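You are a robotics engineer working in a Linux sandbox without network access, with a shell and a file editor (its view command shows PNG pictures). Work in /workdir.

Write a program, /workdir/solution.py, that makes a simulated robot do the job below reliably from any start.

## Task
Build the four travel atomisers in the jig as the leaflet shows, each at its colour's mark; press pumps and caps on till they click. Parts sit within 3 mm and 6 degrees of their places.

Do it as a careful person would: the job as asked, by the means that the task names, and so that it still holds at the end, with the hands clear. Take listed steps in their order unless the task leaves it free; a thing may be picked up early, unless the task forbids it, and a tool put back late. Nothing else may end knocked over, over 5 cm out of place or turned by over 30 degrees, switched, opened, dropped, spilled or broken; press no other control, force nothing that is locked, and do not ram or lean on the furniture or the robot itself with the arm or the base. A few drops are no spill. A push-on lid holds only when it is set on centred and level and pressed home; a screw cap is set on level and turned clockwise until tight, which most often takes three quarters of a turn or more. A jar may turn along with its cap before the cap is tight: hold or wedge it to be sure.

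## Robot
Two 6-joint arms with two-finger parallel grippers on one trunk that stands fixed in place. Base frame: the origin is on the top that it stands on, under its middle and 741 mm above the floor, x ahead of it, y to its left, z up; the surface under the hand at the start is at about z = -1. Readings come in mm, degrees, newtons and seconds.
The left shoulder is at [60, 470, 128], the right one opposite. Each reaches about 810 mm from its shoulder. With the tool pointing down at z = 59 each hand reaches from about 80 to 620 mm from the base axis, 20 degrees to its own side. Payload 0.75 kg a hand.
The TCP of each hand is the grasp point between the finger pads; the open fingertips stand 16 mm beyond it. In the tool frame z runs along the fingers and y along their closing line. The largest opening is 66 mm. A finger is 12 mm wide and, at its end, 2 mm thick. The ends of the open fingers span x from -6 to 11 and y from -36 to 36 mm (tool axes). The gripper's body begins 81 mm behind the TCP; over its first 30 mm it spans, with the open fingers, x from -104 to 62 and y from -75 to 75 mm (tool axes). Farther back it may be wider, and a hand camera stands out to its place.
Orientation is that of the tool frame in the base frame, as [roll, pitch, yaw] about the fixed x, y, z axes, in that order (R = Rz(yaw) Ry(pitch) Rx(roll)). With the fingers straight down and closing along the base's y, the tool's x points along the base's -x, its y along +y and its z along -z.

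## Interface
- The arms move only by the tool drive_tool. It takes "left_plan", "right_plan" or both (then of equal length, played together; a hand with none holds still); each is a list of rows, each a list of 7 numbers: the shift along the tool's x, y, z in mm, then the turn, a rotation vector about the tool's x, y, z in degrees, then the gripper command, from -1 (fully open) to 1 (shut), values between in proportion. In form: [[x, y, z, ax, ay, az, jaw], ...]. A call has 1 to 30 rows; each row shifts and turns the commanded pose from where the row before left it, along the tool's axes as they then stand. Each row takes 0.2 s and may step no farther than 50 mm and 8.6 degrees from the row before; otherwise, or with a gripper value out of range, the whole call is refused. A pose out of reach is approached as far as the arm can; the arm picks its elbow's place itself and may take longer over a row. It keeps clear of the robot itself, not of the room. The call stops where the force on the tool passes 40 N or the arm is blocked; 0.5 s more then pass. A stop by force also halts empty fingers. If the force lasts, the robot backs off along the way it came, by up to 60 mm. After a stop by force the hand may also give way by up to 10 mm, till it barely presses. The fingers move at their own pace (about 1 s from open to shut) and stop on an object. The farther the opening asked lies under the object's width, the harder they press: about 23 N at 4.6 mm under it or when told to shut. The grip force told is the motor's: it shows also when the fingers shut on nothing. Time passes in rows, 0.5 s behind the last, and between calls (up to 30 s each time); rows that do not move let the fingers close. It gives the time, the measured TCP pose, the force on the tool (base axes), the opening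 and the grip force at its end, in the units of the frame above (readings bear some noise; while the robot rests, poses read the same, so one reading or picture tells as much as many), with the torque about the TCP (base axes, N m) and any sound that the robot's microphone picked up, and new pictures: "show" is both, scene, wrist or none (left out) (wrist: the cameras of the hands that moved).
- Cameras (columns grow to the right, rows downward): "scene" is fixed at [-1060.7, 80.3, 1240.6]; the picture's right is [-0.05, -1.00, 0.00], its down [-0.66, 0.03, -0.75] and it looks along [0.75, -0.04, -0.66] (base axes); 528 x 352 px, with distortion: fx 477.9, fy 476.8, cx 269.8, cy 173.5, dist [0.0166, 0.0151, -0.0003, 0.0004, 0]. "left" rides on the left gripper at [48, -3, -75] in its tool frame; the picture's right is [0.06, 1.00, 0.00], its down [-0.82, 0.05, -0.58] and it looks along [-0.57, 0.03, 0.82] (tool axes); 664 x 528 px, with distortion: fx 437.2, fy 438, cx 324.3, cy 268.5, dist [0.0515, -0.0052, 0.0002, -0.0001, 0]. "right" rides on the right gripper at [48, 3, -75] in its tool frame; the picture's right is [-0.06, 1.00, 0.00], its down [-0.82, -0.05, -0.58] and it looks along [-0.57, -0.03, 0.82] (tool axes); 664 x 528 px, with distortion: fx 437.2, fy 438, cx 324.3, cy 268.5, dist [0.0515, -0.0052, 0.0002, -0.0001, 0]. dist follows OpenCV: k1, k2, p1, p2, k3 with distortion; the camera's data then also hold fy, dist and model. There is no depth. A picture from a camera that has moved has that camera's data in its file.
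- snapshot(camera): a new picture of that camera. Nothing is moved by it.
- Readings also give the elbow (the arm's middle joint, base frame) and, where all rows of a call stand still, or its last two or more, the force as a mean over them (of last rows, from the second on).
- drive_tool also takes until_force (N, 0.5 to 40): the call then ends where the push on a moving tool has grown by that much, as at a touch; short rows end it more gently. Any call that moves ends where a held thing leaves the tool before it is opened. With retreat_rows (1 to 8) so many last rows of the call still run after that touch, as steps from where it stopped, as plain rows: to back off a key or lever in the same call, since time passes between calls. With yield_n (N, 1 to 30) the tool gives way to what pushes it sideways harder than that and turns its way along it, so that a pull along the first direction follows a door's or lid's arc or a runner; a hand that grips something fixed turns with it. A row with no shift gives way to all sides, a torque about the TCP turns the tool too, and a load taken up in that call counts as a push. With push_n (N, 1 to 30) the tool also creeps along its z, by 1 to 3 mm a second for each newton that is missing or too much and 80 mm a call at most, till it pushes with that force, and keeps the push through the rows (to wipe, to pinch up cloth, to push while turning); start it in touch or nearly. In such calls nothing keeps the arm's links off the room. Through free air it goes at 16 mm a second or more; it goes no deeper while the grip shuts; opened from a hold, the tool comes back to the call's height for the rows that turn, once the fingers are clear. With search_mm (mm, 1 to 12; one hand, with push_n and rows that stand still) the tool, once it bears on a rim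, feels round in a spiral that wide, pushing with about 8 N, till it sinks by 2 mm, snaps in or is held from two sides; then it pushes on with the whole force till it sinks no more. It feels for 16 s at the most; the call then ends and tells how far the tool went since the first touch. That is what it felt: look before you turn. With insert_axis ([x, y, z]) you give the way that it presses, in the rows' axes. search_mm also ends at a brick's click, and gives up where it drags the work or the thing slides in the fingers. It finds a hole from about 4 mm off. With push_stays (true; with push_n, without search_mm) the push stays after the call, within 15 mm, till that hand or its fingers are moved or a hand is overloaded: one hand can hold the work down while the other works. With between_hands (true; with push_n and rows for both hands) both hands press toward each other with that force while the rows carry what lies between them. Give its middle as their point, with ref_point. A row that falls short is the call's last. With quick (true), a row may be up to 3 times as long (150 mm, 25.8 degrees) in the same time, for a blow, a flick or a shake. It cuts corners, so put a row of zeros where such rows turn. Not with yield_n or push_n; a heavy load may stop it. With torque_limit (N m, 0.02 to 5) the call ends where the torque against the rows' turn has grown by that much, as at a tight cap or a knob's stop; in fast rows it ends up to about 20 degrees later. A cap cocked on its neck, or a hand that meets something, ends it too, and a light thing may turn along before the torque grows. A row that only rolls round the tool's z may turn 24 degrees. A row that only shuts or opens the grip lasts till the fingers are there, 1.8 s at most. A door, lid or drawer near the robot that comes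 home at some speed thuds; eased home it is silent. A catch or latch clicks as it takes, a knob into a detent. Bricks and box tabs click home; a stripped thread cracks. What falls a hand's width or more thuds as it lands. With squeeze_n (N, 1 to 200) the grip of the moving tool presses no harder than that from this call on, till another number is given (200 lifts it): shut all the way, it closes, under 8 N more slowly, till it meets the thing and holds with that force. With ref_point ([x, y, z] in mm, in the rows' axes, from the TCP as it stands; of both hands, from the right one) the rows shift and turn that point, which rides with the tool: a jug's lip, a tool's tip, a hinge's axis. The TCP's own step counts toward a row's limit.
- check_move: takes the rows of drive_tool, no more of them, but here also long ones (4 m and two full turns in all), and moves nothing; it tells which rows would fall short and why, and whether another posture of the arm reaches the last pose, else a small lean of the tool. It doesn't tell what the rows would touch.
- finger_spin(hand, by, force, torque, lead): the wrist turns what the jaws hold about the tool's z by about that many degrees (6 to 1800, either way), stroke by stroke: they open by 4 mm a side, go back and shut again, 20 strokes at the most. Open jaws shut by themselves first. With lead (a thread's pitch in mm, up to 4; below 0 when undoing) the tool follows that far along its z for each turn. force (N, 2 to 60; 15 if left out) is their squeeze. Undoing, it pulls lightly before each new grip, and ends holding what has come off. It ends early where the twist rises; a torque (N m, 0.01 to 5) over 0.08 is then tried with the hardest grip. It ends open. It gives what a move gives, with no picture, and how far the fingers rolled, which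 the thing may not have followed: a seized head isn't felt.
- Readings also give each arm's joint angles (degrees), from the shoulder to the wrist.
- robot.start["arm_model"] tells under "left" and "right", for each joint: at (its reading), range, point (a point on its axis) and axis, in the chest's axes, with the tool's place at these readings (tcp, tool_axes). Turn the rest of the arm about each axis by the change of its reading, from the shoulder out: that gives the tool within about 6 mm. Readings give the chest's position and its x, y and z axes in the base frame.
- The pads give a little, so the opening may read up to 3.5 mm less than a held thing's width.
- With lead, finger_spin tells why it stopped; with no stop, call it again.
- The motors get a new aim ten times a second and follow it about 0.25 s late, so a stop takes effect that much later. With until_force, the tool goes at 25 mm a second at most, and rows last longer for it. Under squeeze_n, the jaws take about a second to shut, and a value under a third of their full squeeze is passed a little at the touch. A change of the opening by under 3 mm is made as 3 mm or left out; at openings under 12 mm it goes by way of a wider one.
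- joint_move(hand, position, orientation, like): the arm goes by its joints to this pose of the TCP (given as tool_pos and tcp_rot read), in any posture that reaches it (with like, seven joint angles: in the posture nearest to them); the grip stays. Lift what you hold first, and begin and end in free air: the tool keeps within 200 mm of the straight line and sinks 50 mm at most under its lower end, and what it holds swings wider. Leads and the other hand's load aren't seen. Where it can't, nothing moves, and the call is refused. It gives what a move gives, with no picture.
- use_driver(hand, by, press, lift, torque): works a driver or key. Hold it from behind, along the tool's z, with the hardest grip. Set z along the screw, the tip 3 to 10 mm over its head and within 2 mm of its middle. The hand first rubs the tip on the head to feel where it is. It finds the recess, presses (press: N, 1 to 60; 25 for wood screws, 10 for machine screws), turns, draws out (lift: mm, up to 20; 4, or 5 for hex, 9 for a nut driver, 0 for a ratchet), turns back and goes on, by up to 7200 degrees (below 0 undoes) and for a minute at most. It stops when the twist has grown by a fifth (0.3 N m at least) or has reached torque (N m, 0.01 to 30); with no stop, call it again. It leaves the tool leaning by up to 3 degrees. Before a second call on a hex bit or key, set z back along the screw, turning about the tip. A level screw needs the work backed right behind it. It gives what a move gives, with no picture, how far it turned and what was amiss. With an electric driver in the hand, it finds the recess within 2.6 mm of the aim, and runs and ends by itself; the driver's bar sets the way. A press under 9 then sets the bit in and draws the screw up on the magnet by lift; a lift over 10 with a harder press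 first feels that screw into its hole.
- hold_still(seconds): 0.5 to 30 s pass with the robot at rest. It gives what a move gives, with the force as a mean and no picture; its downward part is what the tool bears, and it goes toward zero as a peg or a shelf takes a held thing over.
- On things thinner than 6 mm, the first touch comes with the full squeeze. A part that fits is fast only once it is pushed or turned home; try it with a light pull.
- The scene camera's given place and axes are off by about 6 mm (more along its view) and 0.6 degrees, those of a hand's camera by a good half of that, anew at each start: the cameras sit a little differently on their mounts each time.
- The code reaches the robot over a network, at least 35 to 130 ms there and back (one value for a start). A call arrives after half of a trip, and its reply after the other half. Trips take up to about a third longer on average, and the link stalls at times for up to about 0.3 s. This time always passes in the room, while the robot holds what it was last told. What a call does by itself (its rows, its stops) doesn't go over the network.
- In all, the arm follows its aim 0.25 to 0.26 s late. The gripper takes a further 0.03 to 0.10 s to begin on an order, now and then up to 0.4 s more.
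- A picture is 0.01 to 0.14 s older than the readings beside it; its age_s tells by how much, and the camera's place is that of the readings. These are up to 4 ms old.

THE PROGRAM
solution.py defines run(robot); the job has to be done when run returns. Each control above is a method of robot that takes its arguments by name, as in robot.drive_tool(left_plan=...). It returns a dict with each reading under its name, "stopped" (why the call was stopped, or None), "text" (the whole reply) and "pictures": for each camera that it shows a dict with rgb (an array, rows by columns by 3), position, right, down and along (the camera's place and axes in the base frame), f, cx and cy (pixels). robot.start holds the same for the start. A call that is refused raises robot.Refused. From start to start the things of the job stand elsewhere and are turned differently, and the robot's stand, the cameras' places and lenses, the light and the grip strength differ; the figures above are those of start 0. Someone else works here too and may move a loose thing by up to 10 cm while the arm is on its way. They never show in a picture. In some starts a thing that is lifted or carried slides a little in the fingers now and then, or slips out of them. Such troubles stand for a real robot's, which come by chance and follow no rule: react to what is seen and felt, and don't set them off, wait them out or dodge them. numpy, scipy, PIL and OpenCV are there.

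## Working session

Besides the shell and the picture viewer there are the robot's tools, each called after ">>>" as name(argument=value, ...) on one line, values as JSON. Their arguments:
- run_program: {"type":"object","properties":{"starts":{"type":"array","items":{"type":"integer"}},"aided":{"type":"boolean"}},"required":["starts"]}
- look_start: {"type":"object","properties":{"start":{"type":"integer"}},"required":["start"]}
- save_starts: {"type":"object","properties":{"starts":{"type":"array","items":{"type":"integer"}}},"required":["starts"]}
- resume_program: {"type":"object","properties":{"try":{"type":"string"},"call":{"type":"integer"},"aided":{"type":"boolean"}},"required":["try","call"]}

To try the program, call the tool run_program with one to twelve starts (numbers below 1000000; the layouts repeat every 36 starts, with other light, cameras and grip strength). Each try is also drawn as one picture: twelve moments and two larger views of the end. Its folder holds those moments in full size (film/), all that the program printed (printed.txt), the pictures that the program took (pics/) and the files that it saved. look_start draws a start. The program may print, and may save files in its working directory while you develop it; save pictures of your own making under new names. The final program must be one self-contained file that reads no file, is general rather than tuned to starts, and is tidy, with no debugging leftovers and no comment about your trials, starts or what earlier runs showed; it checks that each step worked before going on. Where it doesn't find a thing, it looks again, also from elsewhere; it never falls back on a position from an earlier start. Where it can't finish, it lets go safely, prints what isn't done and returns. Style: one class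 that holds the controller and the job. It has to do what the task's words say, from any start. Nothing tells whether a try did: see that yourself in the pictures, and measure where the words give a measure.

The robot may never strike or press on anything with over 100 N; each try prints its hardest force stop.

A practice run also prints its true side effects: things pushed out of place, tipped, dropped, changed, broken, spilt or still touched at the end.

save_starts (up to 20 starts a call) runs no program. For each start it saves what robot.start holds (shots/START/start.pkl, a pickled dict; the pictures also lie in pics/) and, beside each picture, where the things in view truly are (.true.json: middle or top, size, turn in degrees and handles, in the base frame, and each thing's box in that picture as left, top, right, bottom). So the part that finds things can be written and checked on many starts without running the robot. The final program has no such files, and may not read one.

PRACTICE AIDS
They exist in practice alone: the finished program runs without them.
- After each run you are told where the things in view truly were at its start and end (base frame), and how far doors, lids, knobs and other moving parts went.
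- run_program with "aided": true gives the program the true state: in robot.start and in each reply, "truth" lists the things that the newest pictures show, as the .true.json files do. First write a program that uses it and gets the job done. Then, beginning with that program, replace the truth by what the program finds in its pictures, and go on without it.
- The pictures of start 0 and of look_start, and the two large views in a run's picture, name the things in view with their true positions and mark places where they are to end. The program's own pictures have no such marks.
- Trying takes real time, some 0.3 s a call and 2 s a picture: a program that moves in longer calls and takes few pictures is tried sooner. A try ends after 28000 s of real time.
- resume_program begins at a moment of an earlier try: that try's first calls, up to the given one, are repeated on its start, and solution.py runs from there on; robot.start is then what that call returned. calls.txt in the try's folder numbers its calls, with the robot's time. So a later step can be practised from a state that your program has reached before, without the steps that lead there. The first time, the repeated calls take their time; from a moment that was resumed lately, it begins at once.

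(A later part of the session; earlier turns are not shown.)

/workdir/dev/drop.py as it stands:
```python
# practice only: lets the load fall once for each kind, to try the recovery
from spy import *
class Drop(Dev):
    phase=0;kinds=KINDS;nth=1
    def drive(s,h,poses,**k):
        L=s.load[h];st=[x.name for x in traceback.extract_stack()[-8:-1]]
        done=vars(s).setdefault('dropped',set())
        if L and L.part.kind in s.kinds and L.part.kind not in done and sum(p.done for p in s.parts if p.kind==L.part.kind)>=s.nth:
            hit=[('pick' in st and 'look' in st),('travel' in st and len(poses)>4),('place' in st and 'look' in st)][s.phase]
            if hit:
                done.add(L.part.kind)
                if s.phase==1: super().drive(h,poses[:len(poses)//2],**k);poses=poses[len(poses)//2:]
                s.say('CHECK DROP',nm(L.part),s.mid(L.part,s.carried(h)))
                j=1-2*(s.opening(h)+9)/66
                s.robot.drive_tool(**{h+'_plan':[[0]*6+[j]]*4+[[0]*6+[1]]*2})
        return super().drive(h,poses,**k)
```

>>> run_program(starts=[0,1,2,3,4,5,6,7,8,9,10,11], aided=true)

```text
start 0: the program ran to its end; ended at 1607 s after 1190 calls; force stops 0; side effects: none; picture: runs/032_start0/film.png
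truly, at the start (base frame, mm): pink shell middle [370.0, 182.0, 28.0], turned -75.0 degrees; glass vial middle [373.0, 422.0, 39.0], turned -97.0 degrees; gold shell middle [274.0, 24.0, 28.0], turned 26.0 degrees; glass vial middle [367.0, 374.0, 39.0], turned -97.0 degrees; teal shell middle [31.0, 163.0, 28.0], turned -152.0 degrees; glass vial middle [361.0, 326.0, 39.0], turned -97.0 degrees; purple shell middle [122.0, 101.0, 28.0], turned -63.0 degrees; glass vial middle [356.0, 279.0, 39.0], turned -97.0 degrees; spray pump middle [199.0, -144.0, 44.0], turned -59.0 degrees; pink cap middle [66.0, -256.0, 12.0], turned -15.0 degrees; spray pump middle [224.0, -186.0, 44.0], turned -59.0 degrees; gold cap middle [422.0, -279.0, 12.0], turned -151.0 degrees; spray pump middle [248.0, -227.0, 44.0], turned -59.0 degrees; teal cap middle [343.0, 24.0, 12.0], turned -49.0 degrees; spray pump middle [273.0, -268.0, 44.0], turned -59.0 degrees; purple cap middle [311.0, 86.0, 12.0], turned -4.0 degrees
truly, at the end (base frame, mm): pink shell middle [241.0, 150.0, 34.0], turned -94.0 degrees; gold shell middle [238.0, 96.0, 34.0], turned -36.0 degrees; teal shell middle [235.0, 43.0, 34.0], turned -111.0 degrees; purple shell middle [233.0, -12.0, 34.0], turned -89.0 degrees; pink cap middle [241.0, 150.0, 77.0], turned -101.0 degrees; gold cap middle [238.0, 96.0, 77.0], turned 12.0 degrees; teal cap middle [235.0, 43.0, 77.0], turned -67.0 degrees; purple cap middle [233.0, -12.0, 77.0], turned -101.0 degrees; vial holder middle [363.0, 350.0, 13.0], turned -97.0 degrees; pump holder middle [236.0, -209.0, 29.0], turned -59.0 degrees

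start 1: the program ran to its end; ended at 2141 s after 1760 calls; force stops 13, the hardest at 63 N; side effects: none; picture: runs/032_start1/film.png
truly, at the start (base frame, mm): glass vial middle [313.0, 274.0, 36.0], turned -82.0 degrees; gold shell middle [446.0, -130.0, 25.0], turned 146.0 degrees; glass vial middle [320.0, 227.0, 36.0], turned -82.0 degrees; teal shell middle [441.0, 144.0, 25.0], turned 67.0 degrees; glass vial middle [327.0, 179.0, 36.0], turned -82.0 degrees; purple shell middle [118.0, -2.0, 25.0], turned 96.0 degrees; glass vial middle [334.0, 132.0, 36.0], turned -82.0 degrees; spray pump middle [358.0, -234.0, 41.0], turned -89.0 degrees; pink cap middle [476.0, -266.0, 9.0], turned -129.0 degrees; spray pump middle [358.0, -282.0, 41.0], turned -89.0 degrees; gold cap middle [367.0, -490.0, 9.0], turned -49.0 degrees; spray pump middle [359.0, -330.0, 41.0], turned -89.0 degrees; teal cap middle [277.0, -328.0, 9.0], turned -72.0 degrees; spray pump middle [360.0, -378.0, 41.0], turned -89.0 degrees; purple cap middle [158.0, -162.0, 9.0], turned 172.0 degrees; vial holder middle [324.0, 203.0, 10.0], turned -82.0 degrees
truly, at the end (base frame, mm): pink shell middle [287.0, 31.0, 31.0], turned 17.0 degrees; gold shell middle [294.0, -23.0, 31.0], turned -179.0 degrees; glass vial middle [287.0, 31.0, 40.0], turned -100.0 degrees; teal shell middle [300.0, -77.0, 31.0], turned 39.0 degrees; purple shell middle [307.0, -130.0, 31.0], turned -114.0 degrees; pink cap middle [476.0, -266.0, 9.0], turned -129.0 degrees; gold cap middle [315.0, -366.0, 18.0], turned 175.0 degrees; teal cap middle [300.0, -77.0, 74.0], turned 104.0 degrees; purple cap middle [307.0, -130.0, 74.0], turned 85.0 degrees; pump holder middle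 [358.0, -306.0, 26.0], turned -88.0 degrees; vial holder middle [325.0, 202.0, 10.0], turned -82.0 degrees

start 2: the program ran to its end; ended at 1749 s after 1325 calls; force stops 0; side effects: none; picture: runs/032_start2/film.png
truly, at the start (base frame, mm): pink shell middle [171.0, 359.0, 28.0], turned 7.0 degrees; glass vial middle [236.0, 349.0, 39.0], turned -79.0 degrees; gold shell middle [91.0, 194.0, 28.0], turned 154.0 degrees; glass vial middle [245.0, 302.0, 39.0], turned -79.0 degrees; teal shell middle [117.0, 331.0, 28.0], turned 6.0 degrees; glass vial middle [254.0, 255.0, 39.0], turned -79.0 degrees; purple shell middle [94.0, 105.0, 28.0], turned 179.0 degrees; glass vial middle [263.0, 208.0, 39.0], turned -79.0 degrees; spray pump middle [329.0, -140.0, 44.0], turned -67.0 degrees; pink cap middle [2.0, -236.0, 12.0], turned -65.0 degrees; spray pump middle [348.0, -184.0, 44.0], turned -67.0 degrees; gold cap middle [163.0, -275.0, 12.0], turned -168.0 degrees; spray pump middle [367.0, -228.0, 44.0], turned -67.0 degrees; teal cap middle [169.0, -175.0, 12.0], turned -105.0 degrees; spray pump middle [386.0, -272.0, 44.0], turned -67.0 degrees; purple cap middle [332.0, -56.0, 12.0], turned 79.0 degrees
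truly, at the end (base frame, mm): pink shell middle [190.0, 107.0, 34.0], turned -50.0 degrees; gold shell middle [203.0, 54.0, 34.0], turned 167.0 degrees; teal shell middle [216.0, 1.0, 34.0], turned -131.0 degrees; purple shell middle [228.0, -51.0, 34.0], turned -80.0 degrees; pink cap middle [190.0, 107.0, 77.0], turned -73.0 degrees; gold cap middle [203.0, 54.0, 77.0], turned 128.0 degrees; teal cap middle [216.0, 1.0, 77.0], turned 28.0 degrees; purple cap middle [228.0, -51.0, 77.0], turned 99.0 degrees; vial holder middle [248.0, 281.0, 13.0], turned -79.0 degrees; leaflet middle [448.0, 212.0, 131.0], turned -70.0 degrees; pump holder middle [357.0, -207.0, 29.0], turned -66.0 degrees

start 3: the program ran to its end; ended at 1576 s after 1162 calls; force stops 0; side effects: none; picture: runs/032_start3/film.png
truly, at the start (base frame, mm): pink shell middle [204.0, 130.0, 24.0], turned 119.0 degrees; glass vial middle [332.0, 345.0, 35.0], turned -128.0 degrees; gold shell middle [294.0, -68.0, 24.0], turned -66.0 degrees; glass vial middle [303.0, 307.0, 35.0], turned -128.0 degrees; teal shell middle [355.0, -36.0, 24.0], turned -122.0 degrees; glass vial middle [274.0, 269.0, 35.0], turned -128.0 degrees; purple shell middle [441.0, 413.0, 24.0], turned -102.0 degrees; glass vial middle [244.0, 231.0, 35.0], turned -128.0 degrees; spray pump middle [296.0, -157.0, 40.0], turned -98.0 degrees; pink cap middle [188.0, -13.0, 8.0], turned -2.0 degrees; spray pump middle [289.0, -204.0, 40.0], turned -98.0 degrees; gold cap middle [71.0, -144.0, 8.0], turned 17.0 degrees; spray pump middle [283.0, -252.0, 40.0], turned -98.0 degrees; teal cap middle [168.0, 68.0, 8.0], turned -68.0 degrees; spray pump middle [276.0, -300.0, 40.0], turned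 -98.0 degrees; purple cap middle [123.0, -271.0, 8.0], turned -4.0 degrees
truly, at the end (base frame, mm): pink shell middle [277.0, 79.0, 30.0], turned 127.0 degrees; gold shell middle [266.0, 26.0, 30.0], turned 0.0 degrees; teal shell middle [256.0, -27.0, 30.0], turned -136.0 degrees; purple shell middle [245.0, -80.0, 30.0], turned -163.0 degrees; pink cap middle [277.0, 79.0, 73.0], turned -47.0 degrees; gold cap middle [266.0, 26.0, 73.0], turned 82.0 degrees; teal cap middle [256.0, -27.0, 73.0], turned -32.0 degrees; purple cap middle [245.0, -80.0, 73.0], turned 126.0 degrees; vial holder middle [286.0, 290.0, 9.0], turned -128.0 degrees; pump holder middle [285.0, -229.0, 25.0], turned -97.0 degrees

start 4: the program ran to its end; ended at 2297 s after 1597 calls; force stops 0; side effects: none; picture: runs/032_start4/film.png
truly, at the start (base frame, mm): pink shell middle [337.0, 134.0, 26.0], turned 163.0 degrees; glass vial middle [408.0, 260.0, 37.0], turned -75.0 degrees; gold shell middle [347.0, -95.0, 26.0], turned 42.0 degrees; glass vial middle [420.0, 214.0, 37.0], turned -75.0 degrees; teal shell middle [114.0, 322.0, 26.0], turned -159.0 degrees; glass vial middle [432.0, 168.0, 37.0], turned -75.0 degrees; purple shell middle [428.0, 5.0, 26.0], turned 95.0 degrees; glass vial middle [445.0, 121.0, 37.0], turned -75.0 degrees; spray pump middle [448.0, -207.0, 42.0], turned -84.0 degrees; pink cap middle [333.0, -190.0, 10.0], turned 131.0 degrees; spray pump middle [453.0, -254.0, 42.0], turned -84.0 degrees; gold cap middle [306.0, -341.0, 10.0], turned -60.0 degrees; spray pump middle [458.0, -302.0, 42.0], turned -84.0 degrees; teal cap middle [367.0, 26.0, 10.0], turned -55.0 degrees; spray pump middle [463.0, -350.0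, 42.0], turned -84.0 degrees; purple cap middle [209.0, -429.0, 10.0], turned 83.0 degrees
truly, at the end (base frame, mm): pink shell middle [302.0, 32.0, 32.0], turned 156.0 degrees; glass vial middle [306.0, -76.0, 41.0], turned -103.0 degrees; gold shell middle [304.0, -22.0, 32.0], turned 83.0 degrees; teal shell middle [306.0, -76.0, 32.0], turned 178.0 degrees; glass vial middle [304.0, -22.0, 41.0], turned 97.0 degrees; purple shell middle [308.0, -130.0, 32.0], turned 99.0 degrees; pink cap middle [302.0, 32.0, 75.0], turned 100.0 degrees; spray pump middle [306.0, -76.0, 54.0], turned 171.0 degrees; gold cap middle [304.0, -22.0, 75.0], turned -147.0 degrees; teal cap middle [306.0, -76.0, 75.0], turned 63.0 degrees; spray pump middle [304.0, -22.0, 54.0], turned -39.0 degrees; purple cap middle [308.0, -130.0, 75.0], turned -20.0 degrees; pump holder middle [456.0, -279.0, 27.0], turned -84.0 degrees; vial holder middle [424.0, 193.0, 11.0], turned -75.0 degrees

start 5: the program ran to its end; ended at 2110 s after 1570 calls; force stops 0; side effects: none; picture: runs/032_start5/film.png
truly, at the start (base frame, mm): pink shell middle [265.0, 428.0, 25.0], turned -78.0 degrees; glass vial middle [296.0, 229.0, 36.0], turned -81.0 degrees; gold shell middle [490.0, 172.0, 25.0], turned -63.0 degrees; glass vial middle [304.0, 182.0, 36.0], turned -81.0 degrees; teal shell middle [385.0, 14.0, 25.0], turned -172.0 degrees; glass vial middle [311.0, 135.0, 36.0], turned -81.0 degrees; purple shell middle [332.0, -24.0, 25.0], turned 58.0 degrees; glass vial middle [319.0, 87.0, 36.0], turned -81.0 degrees; spray pump middle [337.0, -303.0, 41.0], turned -98.0 degrees; pink cap middle [187.0, -357.0, 9.0], turned 0.0 degrees; spray pump middle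 [330.0, -351.0, 41.0], turned -98.0 degrees; gold cap middle [370.0, -191.0, 9.0], turned -66.0 degrees; spray pump middle [323.0, -398.0, 41.0], turned -98.0 degrees; teal cap middle [526.0, -457.0, 9.0], turned 16.0 degrees; spray pump middle [316.0, -446.0, 41.0], turned -98.0 degrees; purple cap middle [200.0, -253.0, 9.0], turned 69.0 degrees
truly, at the end (base frame, mm): pink shell middle [263.0, 12.0, 31.0], turned -137.0 degrees; glass vial middle [295.0, 229.0, 36.0], turned -81.0 degrees; gold shell middle [255.0, -63.0, 47.0], turned -82.0 degrees; teal shell middle [264.0, -96.0, 31.0], turned -146.0 degrees; purple shell middle [264.0, -150.0, 31.0], turned 55.0 degrees; pink cap middle [263.0, 12.0, 74.0], turned -34.0 degrees; gold cap middle [370.0, -191.0, 9.0], turned -66.0 degrees; teal cap middle [264.0, -96.0, 74.0], turned -42.0 degrees; spray pump middle [314.0, -445.0, 41.0], turned -99.0 degrees; purple cap middle [264.0, -150.0, 74.0], turned 46.0 degrees; pump holder middle [325.0, -374.0, 26.0], turned -99.0 degrees; vial holder middle [307.0, 158.0, 10.0], turned -81.0 degrees

start 6: the program ran to its end; ended at 1544 s after 1194 calls; force stops 0; side effects: none; picture: runs/032_start6/film.png
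truly, at the start (base frame, mm): pink shell middle [198.0, 272.0, 28.0], turned -117.0 degrees; glass vial middle [298.0, 414.0, 39.0], turned -95.0 degrees; gold shell middle [94.0, 298.0, 28.0], turned 21.0 degrees; glass vial middle [294.0, 367.0, 39.0], turned -95.0 degrees; teal shell middle [140.0, 129.0, 28.0], turned 78.0 degrees; glass vial middle [290.0, 319.0, 39.0], turned -95.0 degrees; purple shell middle [458.0, 256.0, 28.0], turned -56.0 degrees; glass vial middle [286.0, 271.0, 39.0], turned -95.0 degrees; pink cap middle [275.0, 112.0, 12.0], turned 42.0 degrees; spray pump middle [202.0, -201.0, 44.0], turned -86.0 degrees; gold cap middle [288.0, -297.0, 12.0], turned -40.0 degrees; spray pump middle [205.0, -249.0, 44.0], turned -86.0 degrees; teal cap middle [129.0, -235.0, 12.0], turned 135.0 degrees; spray pump middle [209.0, -297.0, 44.0], turned -86.0 degrees; purple cap middle [241.0, -430.0, 12.0], turned -103.0 degrees; vial holder middle [292.0, 343.0, 13.0], turned -95.0 degrees
truly, at the end (base frame, mm): pink shell middle [226.0, 121.0, 34.0], turned -127.0 degrees; gold shell middle [225.0, 67.0, 34.0], turned 63.0 degrees; teal shell middle [223.0, 13.0, 34.0], turned 70.0 degrees; purple shell middle [221.0, -42.0, 34.0], turned -88.0 degrees; pink cap middle [226.0, 121.0, 77.0], turned -49.0 degrees; gold cap middle [225.0, 67.0, 77.0], turned -37.0 degrees; teal cap middle [223.0, 13.0, 77.0], turned 28.0 degrees; purple cap middle [221.0, -42.0, 77.0], turned -34.0 degrees; vial holder middle [292.0, 344.0, 13.0], turned -94.0 degrees; pump holder middle [202.0, -226.0, 29.0], turned -86.0 degrees

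start 7: the program ran to its end; ended at 2375 s after 1763 calls; force stops 0; side effects: none; picture: runs/032_start7/film.png
truly, at the start (base frame, mm): pink shell middle [241.0, 436.0, 24.0], turned 148.0 degrees; glass vial middle [246.0, 352.0, 35.0], turned -88.0 degrees; gold shell middle [361.0, -9.0, 24.0], turned 69.0 degrees; glass vial middle [247.0, 304.0, 35.0], turned -88.0 degrees; teal shell middle [77.0, 208.0, 24.0], turned 37.0 degrees; glass vial middle [249.0, 256.0, 35.0], turned -88.0 degrees; purple shell middle [335.0, 390.0, 24.0], turned 23.0 degrees; glass vial middle [250.0, 208.0, 35.0], turned -88.0 degrees; spray pump middle [376.0, -75.0, 40.0], turned -106.0 degrees; pink cap middle [162.0, -6.0, 8.0], turned 152.0 degrees; spray pump middle [362.0, -121.0, 40.0], turned -106.0 degrees; gold cap middle [405.0, -273.0, 8.0], turned 118.0 degrees; spray pump middle [349.0, -167.0, 40.0], turned -106.0 degrees; teal cap middle [368.0, 157.0, 8.0], turned -139.0 degrees; spray pump middle [336.0, -213.0, 40.0], turned -106.0 degrees; purple cap middle [178.0, -343.0, 8.0], turned 132.0 degrees
truly, at the end (base frame, mm): pink shell middle [245.0, 330.0, 36.0], turned 78.0 degrees; glass vial middle [246.0, 352.0, 35.0], turned -89.0 degrees; gold shell middle [285.0, 55.0, 30.0], turned 63.0 degrees; teal shell middle [291.0, 2.0, 30.0], turned 63.0 degrees; purple shell middle [298.0, -52.0, 30.0], turned -25.0 degrees; glass vial middle [298.0, -52.0, 39.0], turned -104.0 degrees; pink cap middle [162.0, -6.0, 8.0], turned 152.0 degrees; gold cap middle [285.0, 55.0, 73.0], turned -8.0 degrees; spray pump middle [152.0, -245.0, 4.0], turned -93.0 degrees; teal cap middle [291.0, 2.0, 73.0], turned -20.0 degrees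; spray pump middle [298.0, -52.0, 52.0], turned -90.0 degrees; purple cap middle [298.0, -52.0, 73.0], turned -164.0 degrees; vial holder middle [248.0, 280.0, 9.0], turned -89.0 degrees; pump holder middle [355.0, -147.0, 25.0], turned -106.0 degrees

start 8: the program ran to its end; ended at 2461 s after 1780 calls; force stops 0; side effects: none; picture: runs/032_start8/film.png
truly, at the start (base frame, mm): pink shell middle [367.0, 402.0, 25.0], turned -60.0 degrees; glass vial middle [262.0, 299.0, 36.0], turned -58.0 degrees; gold shell middle [173.0, -41.0, 25.0], turned 62.0 degrees; glass vial middle [287.0, 258.0, 36.0], turned -58.0 degrees; teal shell middle [426.0, 193.0, 25.0], turned -11.0 degrees; glass vial middle [312.0, 217.0, 36.0], turned -58.0 degrees; purple shell middle [351.0, -132.0, 25.0], turned -169.0 degrees; glass vial middle [337.0, 177.0, 36.0], turned -58.0 degrees; spray pump middle [379.0, -240.0, 41.0], turned -84.0 degrees; pink cap middle [451.0, -150.0, 9.0], turned 117.0 degrees; spray pump middle [384.0, -288.0, 41.0], turned -84.0 degrees; gold cap middle [509.0, -416.0, 9.0], turned -21.0 degrees; spray pump middle [390.0, -335.0, 41.0], turned -84.0 degrees; teal cap middle [248.0, -457.0, 9.0], turned 52.0 degrees; purple cap middle [221.0, 9.0, 9.0], turned -156.0 degrees; vial holder middle [299.0, 238.0, 10.0], turned -58.0 degrees
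truly, at the end (base frame, mm): pink shell middle [284.0, 30.0, 31.0], turned -110.0 degrees; gold shell middle [275.0, -18.0, 31.0], turned 119.0 degrees; teal shell middle [296.0, -77.0, 31.0], turned -43.0 degrees; purple shell middle [302.0, -131.0, 31.0], turned -144.0 degrees; glass vial middle [302.0, -131.0, 40.0], turned 147.0 degrees; pink cap middle [284.0, 30.0, 75.0], turned 116.0 degrees; gold cap middle [509.0, -416.0, 9.0], turned -21.0 degrees; spray pump middle [302.0, -131.0, 54.0], turned -31.0 degrees; teal cap middle [296.0, -77.0, 75.0], turned 102.0 degrees; spray pump middle [395.0, -383.0, 41.0], turned -84.0 degrees; purple cap middle [302.0, -131.0, 75.0], turned 128.0 degrees; pump holder middle [387.0, -312.0, 26.0], turned -84.0 degrees; vial holder middle [299.0, 239.0, 10.0], turned -58.0 degrees

start 9: the program ran to its end; ended at 1593 s after 1205 calls; force stops 0; side effects: none; picture: runs/032_start9/film.png
truly, at the start (base frame, mm): pink shell middle [135.0, 247.0, 19.0], turned -96.0 degrees; glass vial middle [325.0, 320.0, 30.0], turned -108.0 degrees; glass vial middle [310.0, 275.0, 30.0], turned -108.0 degrees; teal shell middle [393.0, 119.0, 19.0], turned 167.0 degrees; glass vial middle [295.0, 229.0, 30.0], turned -108.0 degrees; purple shell middle [315.0, 3.0, 19.0], turned 89.0 degrees; glass vial middle [280.0, 184.0, 30.0], turned -108.0 degrees; pink cap middle [168.0, -207.0, 3.0], turned 178.0 degrees; gold cap middle [248.0, -446.0, 3.0], turned 81.0 degrees; teal cap middle [75.0, -323.0, 3.0], turned 64.0 degrees; purple cap middle [303.0, -118.0, 3.0], turned -43.0 degrees; leaflet middle [475.0, -201.0, 123.0], turned -111.0 degrees; pump holder middle [217.0, -290.0, 20.0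], turned -104.0 degrees; vial holder middle [302.0, 252.0, 4.0], turned -108.0 degrees
truly, at the end (base frame, mm): pink shell middle [237.0, 66.0, 25.0], turned -78.0 degrees; gold shell middle [224.0, 14.0, 25.0], turned 65.0 degrees; glass vial middle [224.0, 14.0, 34.0], turned -142.0 degrees; teal shell middle [211.0, -39.0, 25.0], turned 145.0 degrees; pink cap middle [237.0, 66.0, 68.0], turned -98.0 degrees; spray pump middle [224.0, 14.0, 47.0], turned -83.0 degrees; gold cap middle [224.0, 14.0, 68.0], turned 147.0 degrees; teal cap middle [211.0, -39.0, 68.0], turned 147.0 degrees; purple cap middle [198.0, -92.0, 68.0], turned 77.0 degrees; pump holder middle [216.0, -291.0, 20.0], turned -104.0 degrees; vial holder middle [301.0, 253.0, 4.0], turned -110.0 degrees; leaflet middle [475.0, -201.0, 123.0], turned -111.0 degrees

start 10: the program ran to its end; ended at 2037 s after 1458 calls; force stops 0; side effects: none; picture: runs/032_start10/film.png
truly, at the start (base frame, mm): pink shell middle [46.0, 121.0, 26.0], turned -90.0 degrees; glass vial middle [223.0, 434.0, 37.0], turned -78.0 degrees; gold shell middle [50.0, 64.0, 26.0], turned 13.0 degrees; glass vial middle [233.0, 387.0, 37.0], turned -78.0 degrees; teal shell middle [126.0, 180.0, 26.0], turned -72.0 degrees; glass vial middle [243.0, 340.0, 37.0], turned -78.0 degrees; purple shell middle [324.0, 138.0, 26.0], turned -153.0 degrees; glass vial middle [253.0, 293.0, 37.0], turned -78.0 degrees; spray pump middle [196.0, -70.0, 42.0], turned -78.0 degrees; pink cap middle [296.0, 75.0, 10.0], turned -5.0 degrees; gold cap middle [116.0, 9.0, 10.0], turned 32.0 degrees; teal cap middle [90.0, 227.0, 10.0], turned 129.0 degrees; spray pump middle [227.0, -211.0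, 42.0], turned -78.0 degrees; purple cap middle [122.0, -173.0, 10.0], turned 177.0 degrees; pump holder middle [211.0, -140.0, 27.0], turned -78.0 degrees; leaflet middle [498.0, 220.0, 130.0], turned -61.0 degrees
truly, at the end (base frame, mm): pink shell middle [183.0, 191.0, 32.0], turned -79.0 degrees; glass vial middle [244.0, 309.0, 33.0], turned 179.0 degrees; gold shell middle [196.0, 138.0, 32.0], turned 5.0 degrees; teal shell middle [208.0, 86.0, 32.0], turned -63.0 degrees; purple shell middle [220.0, 33.0, 32.0], turned 65.0 degrees; pink cap middle [309.0, 64.0, 10.0], turned -39.0 degrees; gold cap middle [196.0, 138.0, 75.0], turned -68.0 degrees; teal cap middle [208.0, 86.0, 75.0], turned -168.0 degrees; spray pump middle [227.0, -211.0, 42.0], turned -78.0 degrees; purple cap middle [220.0, 33.0, 75.0], turned 118.0 degrees; vial holder middle [238.0, 364.0, 11.0], turned -78.0 degrees; leaflet middle [498.0, 220.0, 130.0], turned -61.0 degrees; pump holder middle [211.0, -141.0, 27.0], turned -78.0 degrees

start 11: the program ran to its end; ended at 1344 s after 1046 calls; force stops 0; side effects: none; picture: runs/032_start11/film.png
truly, at the start (base frame, mm): pink shell middle [351.0, 121.0, 19.0], turned -83.0 degrees; glass vial middle [229.0, 452.0, 30.0], turned -83.0 degrees; gold shell middle [314.0, 217.0, 19.0], turned -3.0 degrees; glass vial middle [235.0, 404.0, 30.0], turned -83.0 degrees; teal shell middle [397.0, 155.0, 19.0], turned 126.0 degrees; glass vial middle [240.0, 356.0, 30.0], turned -83.0 degrees; purple shell middle [198.0, 69.0, 19.0], turned 107.0 degrees; glass vial middle [246.0, 309.0, 30.0], turned -83.0 degrees; spray pump middle [340.0, -39.0, 35.0], turned -85.0 degrees; pink cap middle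 [452.0, -139.0, 3.0], turned 113.0 degrees; spray pump middle [344.0, -86.0, 35.0], turned -85.0 degrees; gold cap middle [39.0, 123.0, 3.0], turned -161.0 degrees; spray pump middle [348.0, -134.0, 35.0], turned -85.0 degrees; teal cap middle [245.0, -157.0, 3.0], turned 6.0 degrees; spray pump middle [352.0, -182.0, 35.0], turned -85.0 degrees; purple cap middle [397.0, -306.0, 3.0], turned -146.0 degrees
truly, at the end (base frame, mm): pink shell middle [243.0, 181.0, 25.0], turned 143.0 degrees; glass vial middle [228.0, 452.0, 30.0], turned -83.0 degrees; gold shell middle [257.0, 155.0, 25.0], turned -18.0 degrees; teal shell middle [264.0, 101.0, 25.0], turned 105.0 degrees; purple shell middle [271.0, 48.0, 25.0], turned 113.0 degrees; pink cap middle [452.0, -139.0, 3.0], turned 113.0 degrees; gold cap middle [257.0, 155.0, 68.0], turned -144.0 degrees; teal cap middle [264.0, 101.0, 68.0], turned -105.0 degrees; spray pump middle [351.0, -181.0, 35.0], turned -85.0 degrees; purple cap middle [271.0, 48.0, 68.0], turned -84.0 degrees; vial holder middle [236.0, 381.0, 4.0], turned -83.0 degrees
```

```bash
cd /workdir/dev
for s in 0 1 2 3 4 5 6 7 8 9 10 11; do echo "== $s $(tail -1 ../runs/032_start$s/log.txt)"; grep -E "DROP|found|Setback|CRASH|CHECK" ../runs/032_start$s/log.txt | grep -v "slipped\|SETBACK" | sed 's/  */ /g; s/\[ /[/g; s/^\([0-9]*\)\/[0-9]*/\1/; s/CHECK //; s/PRINT Setback://' | cut -c1-90 | head -16; done
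```

```text
== 0 1190/1607 END [4, 4, 4, 4]
154 DROP purple shell [122.2 100.2 53.8]/0 T[123, 101, 55]/0
165 found [121.8 102.9 27.7]/0 T[123, 103, 28]/0
313 DROP vial [355.8 276.8 86.2]/0 T[356, 279, 88]/1
324 found [355.1 275.5 37.8]/0 T[356, 279, 39]/0
466 DROP pump [196. -146.5 123.3]/0 T[198, -147, 124]/0
477 found [194.6 -144.9 42.9]/0 T[200, -146, 44]/0
704 DROP pink cap [60.3 -257.7 34.5]/90 T[65, -258, 36]/90
715 found [70.4 -261.4 10.8]/90 T[76, -261, 12]/90
== 1 1759/2141 END [2, 3, 4, 4]
160 DROP purple shell [211. -48.6 139.5]/2 T[216, -49, 141]/2
177 found [398.6 -93.2 8. ]/90 T[404, -93, 9]/90
373 DROP vial [327.3 8.8 156.6]/15 T[332, 9, 158]/15
482 found [320.6 7.9 29.9]/0 T[326, 8, 31]/0
626 DROP pump [348.1 -111. 134.4]/1 T[353, -111, 136]/0
849 found False
1002  a pump is not found
1002  a pump is not found
1021 DROP gold cap [336.4 -368.8 122.8]/90 T[340, -368, 124]/90
1050 found [315.7 -367.4 16.9]/0 
1754  the cap has turned in the fingers
1754  the cap has turned in the fingers
1754  the cap has turned in the fingers
1754  the cap has turned in the fingers
1754  the cap has turned in the fingers
1754  a cap is not found
== 2 1325/1749 END [4, 4, 4, 4]
162 DROP purple shell [223.9 -52. 73.5]/0 T[229, -50, 73]/1
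181 found [342.8 -25.5 12.7]/90 T[347, -23, 12]/90
387 DROP vial [223.8 -54.2 121. ]/0 T[229, -53, 120]/1
439 found [57.4 -161.9 7.2]/90 T[63, -160, 7]/90
559 found [233.4 348.2 39.5]/0 T[234, 351, 39]/0
652 DROP pump [184.3 106.7 142.6]/0 T[188, 108, 142]/1
663 found [186.7 105.8 58.6]/0 T[191, 106, 57]/0
884 DROP pink cap [305.5 78.2 42.4]/0 T[310, 80, 41]/1
1175 found [402. -9.2 11.5]/90 T[406, -7, 11]/90
== 3 1162/1576 END [4, 4, 4, 4]
188 DROP teal shell [357.1 -34.3 46.5]/0 T[354, -36, 46]/0
201 found [360.9 -38.3 25.7]/0 T[358, -40, 24]/0
351 DROP vial [271.6 273.3 81.6]/1 T[272, 271, 80]/1
362 found [274.5 269.8 36. ]/0 T[272, 270, 35]/0
529 DROP pump [291.1 -203.8 118.9]/0 T[288, -205, 118]/0
540 found [293.2 -202.7 41.1]/0 T[288, -205, 40]/0
798 DROP gold cap [75. -144.2 31.9]/90 T[71, -144, 32]/90
809 found [78.9 -136. 7.4]/90 T[75, -136, 8]/90
== 4 1597/2297 END [4, 4, 4, 4]
195 DROP teal shell [161.4 108.5 161.8]/20 T[164, 108, 163]/20
308 found [87.4 117.2 8.8]/90 T[91, 117, 10]/90
503 DROP vial [394.9 55.5 121.7]/1 T[398, 56, 124]/1
527 found [380. 99.1 5.3]/90 T[385, 101, 5]/90
765 found [352.7 54.4 4.2]/90 T[357, 54, 5]/90
936 DROP pump [404.9 -140.6 130.3]/1 T[408, -140, 130]/1
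953 found [395.4 -12.8 5. ]/89 T[399, -13, 6]/90
1234 DROP gold cap [268.2 -347.2 87.6]/50 T[271, -347, 89]/51
1251 found [158.1 -328.3 8.8]/90 T[161, -328, 10]/90
1262 found [377.7 13.5 8.8]/90 T[381, 13, 10]/89
== 5 1570/2110 END [4, 0, 4, 4]
203 found [387.1 13.3 26.6]/0 T[387, 11, 25]/0
218 DROP gold shell [264.2 -40.6 72.9]/1 T[264, -41, 72]/1
444 found False
517  a shell is not found
517  a shell is not found
570 DROP vial [263. -95.3 115.7]/0 T[262, -95, 115]/1
581 found [263.8 -95.4 40.9]/0 T[264, -96, 40]/0
593 found [263.8 -95.4 40.9]/0 T[264, -96, 40]/0
603 found [263.8 -95.4 40.9]/0 T[264, -96, 40]/0
738 DROP pump [263.5 -95.6 137. ]/0 T[264, -97, 136]/1
749 found [263.9 -95.2 56. ]/0 T[264, -97, 54]/0
1048 found [199. -417.7 8. ]/90 T[200, -418, 9]/90
1197 DROP teal cap [379.1 -74.5 43.2]/0 T[379, -76, 42]/1
1411 found [379.2 -75.5 17.2]/0 T[380, -76, 18]/0
== 6 1194/1544 END [4, 4, 4, 4]
217 DROP gold shell [91.1 295. 52.2]/0 T[93, 298, 53]/1
228 found [89. 296.5 29.4]/0 T[91, 299, 28]/0
377 DROP vial [291. 367.2 89.3]/0 T[295, 368, 87]/1
388 found [291.8 365.5 40.9]/0 T[294, 367, 39]/0
579 DROP pump [205.9 -251. 123.9]/1 T[204, -249, 122]/0
590 found [207.8 -250.9 46. ]/0 T[204, -250, 44]/0
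921 DROP teal cap [130.9 -239.4 34.4]/90 T[129, -237, 34]/90
932 found [104.4 -251.7 11.9]/90 T[102, -249, 12]/90
== 7 1763/2375 END [0, 4, 4, 4]
256 DROP pink shell [296.9 321.5 121.5]/1 T[304, 319, 121]/1
473 found False
473  a shell is not found
473  a shell is not found
553 DROP vial [274.5 216.1 153.3]/1 T[280, 213, 153]/1
774 found [359.9 222.4 6.2]/90 T[366, 219, 4]/90
924 DROP pump [341.4 -135.7 153.4]/1 T[341, -139, 152]/1
1144 found [417.1 -190.8 6.4]/87 T[415, -196, 4]/90
1411 DROP purple cap [181. -340. 62.4]/89 T[178, -342, 61]/91
1617 found [180.8 -347.7 10. ]/90 T[178, -350, 8]/90
== 8 1780/2460 END [4, 0, 4, 4]
225 DROP gold shell [291.7 -23.6 73.1]/0 T[291, -24, 71]/0
447 found False
486  a shell is not found
486  a shell is not found
566 DROP vial [283.8 31.3 119.3]/0 T[283, 32, 117]/1
787 found [377.1 -31.3 8.9]/90 T[376, -31, 5]/90
1017 found [373. 34.3 7.8]/90 T[371, 35, 5]/90
1169 DROP pump [303. -128.4 142.7]/0 T[303, -128, 140]/1
1180 found [302.9 -130.8 58.6]/0 T[303, -130, 55]/0
1461 DROP purple cap [169.3 -135. 34.5]/90 T[168, -135, 32]/90
1671 found [178.1 -124.6 10.3]/90 T[177, -124, 9]/90
== 9 1205/1593 END [4, 4, 4, 4]
253 DROP pink shell [136. 248.8 42.2]/1 T[135, 249, 43]/1
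264 found [131.1 251.4 19.3]/0 T[130, 251, 19]/0
405 DROP vial [324.8 320.7 77.6]/0 T[325, 321, 78]/1
416 found [326. 319.9 30.8]/0 T[325, 321, 30]/0
613 DROP pump [199.3 -362. 115.1]/0 T[200, -361, 113]/0
624 found [199.8 -360.6 36. ]/0 T[199, -361, 35]/0
1055 DROP purple cap [304. -117.1 26.1]/90 T[303, -117, 26]/90
1066 found [320.1 -123.1 3.7]/90 T[319, -123, 3]/90
== 10 1458/2036 END [1, 4, 4, 4]
178 found [420.4 -211.4 11.5]/90 T[423, -209, 10]/90
307 DROP purple shell [391. -210.1 73.1]/90 T[394, -206, 71]/91
318 found [404.4 -217.8 12.6]/90 T[408, -213, 10]/90
495 DROP vial [247.3 344.2 132.6]/1 T[243, 346, 132]/1
718 found False
718  a vial is not found
718  a vial is not found
1100 found [137.3 98.6 9.7]/90 T[135, 98, 10]/90
== 11 1046/1344 END [0, 4, 4, 4]
250 DROP pink shell [256.5 211.9 67.3]/0 T[251, 209, 64]/1
465 found False
465  a shell is not found
465  a shell is not found
```

```bash
cd /workdir/dev && grep -l slipped ../runs/0{26,29,30,31}_*/log.txt; ./lg 032_start1 1021 1130 190 | head -50; ls ../runs/032_start1/film | tail -5
```

```text
../runs/026_start0/log.txt
../runs/026_start3/log.txt
../runs/026_start6/log.txt
1021 CHECK DROP gold cap [336.4 -368.8 122.8]/90 T[340, -368, 124]/90
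1022 !! ['heard: thud']
1023 SETBACK the cap has slipped out of the fingers
1023 DUMP setback1023 cpu 80
1023 PRINT Setback: the cap has slipped out of the fingers
1026 SEARCH gold cap [216.8 -240.6 120.2]
1050 found [315.7 -367.4 16.9]/0 
1053 see v235 teal cap True 0.81 [-0.2 -0.4 -0.6] [272.7 -328.4 7.8]/90 
1053 PLAN teal cap right 55 cost 1.3 1.5 room 14 16 to None [215. -255.] 0 [63 -5 151 -55 41 -50] [71 27 107 -20 94 162]
1057 see v236 teal cap True 0.94 [-0.2 0.6 -0.8] [272.5 -327.9 7.]/90 
1059 see v237 teal cap True 0.93 [-0.1 -0.1 0.1] [272.5 -328. 7.1]/90 
1064 align n2 0.6 sink n2 0.9 
1067 hand v238 0.93 [-0.2 -0.1 0.1 -0. -1.] 24.8 [271.5 -329.6 31.7]/89 
1072 hand v239 0.95 [0. -0. -0. -0.1 -0.2] 24.8 [215.6 -254.9 38.8]/0 
1080 sink n7 15.5 [3.3 -2.1 -0.5 -1.2 -1.7] F[-3. -4. 12.] 
1084 see v240 teal cap True 0.96 [0. -0.2 -0.4] [213.5 -258.8 16.3]/0 
1084 PLAN teal cap right 10 cost 0.0 0.0 room 32 23 to 2 [295.2 -76.8] 0 [53 -11 142 1 36 1] [58 16 94 1 57 1]
1088 see v241 teal cap True 0.84 [0.3 0.4 1.7] [213.8 -258.4 18.]/0 
1090 see v242 teal cap True 0.80 [-0. 0.1 -0.5] [213.8 -258.4 17.5]/0 
1094 align n2 0.5 sink n1 0.9 
1097 hand v243 0.93 [0.3 -0.2 -0.5 -0.3 0.1] 24.1 [215.7 -258.8 41.3]/0 
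1102 hand v244 0.89 [-0.1 0.1 0.2 -0. -0.] 24.1 [295.4 -76.7 135.9]/0 
1107 align n1 0.1 sink n3 -0.2 [-1.5 -1.1 16.3 -0.3 1.1] F[-3. -4. 3.] 
1114 align n2 0.7 sink n4 5.9 [-0.2 -0.8 5.4 -0.2 0.9] F[-5. -8. 9.] 
1114 PECK
1117 hand v245 0.89 [-0.1 0. 0.1 0. 0.1] 24.1 [297.4 -74.1 86.9]/0 
1123 align n1 0.7 sink n5 0.6 [0.1 0.5 0.1 -0.4 1.7] F[2. 2. 7.] 
1123 INSERT True [0.1 0.5 0.1 -0.4 1.7] F[2. 2. 7.] 
1127 see v246 teal cap True 0.81 [0.3 0.3 0.2] [295.5 -76.5 75.3]/0 
07_913s.png
08_1127s.png
09_1387s.png
10_1795s.png
11_2141s.png
```

```bash
cd /workdir; wc -l dev/job.py; cat solution.py; ls runs | tail -15
```

```text
1778 dev/job.py
import sys; sys.path.insert(0,'/workdir/dev')
from drop import *
def run(robot):
    n=int(os.getcwd().split('start')[-1]);Drop.phase=n%3;Drop.nth=n//3%4
    main(robot,cls=Drop)
031_start35
031_start50
031_start56
032_start0
032_start1
032_start10
032_start11
032_start2
032_start3
032_start4
032_start5
032_start6
032_start7
032_start8
032_start9
```

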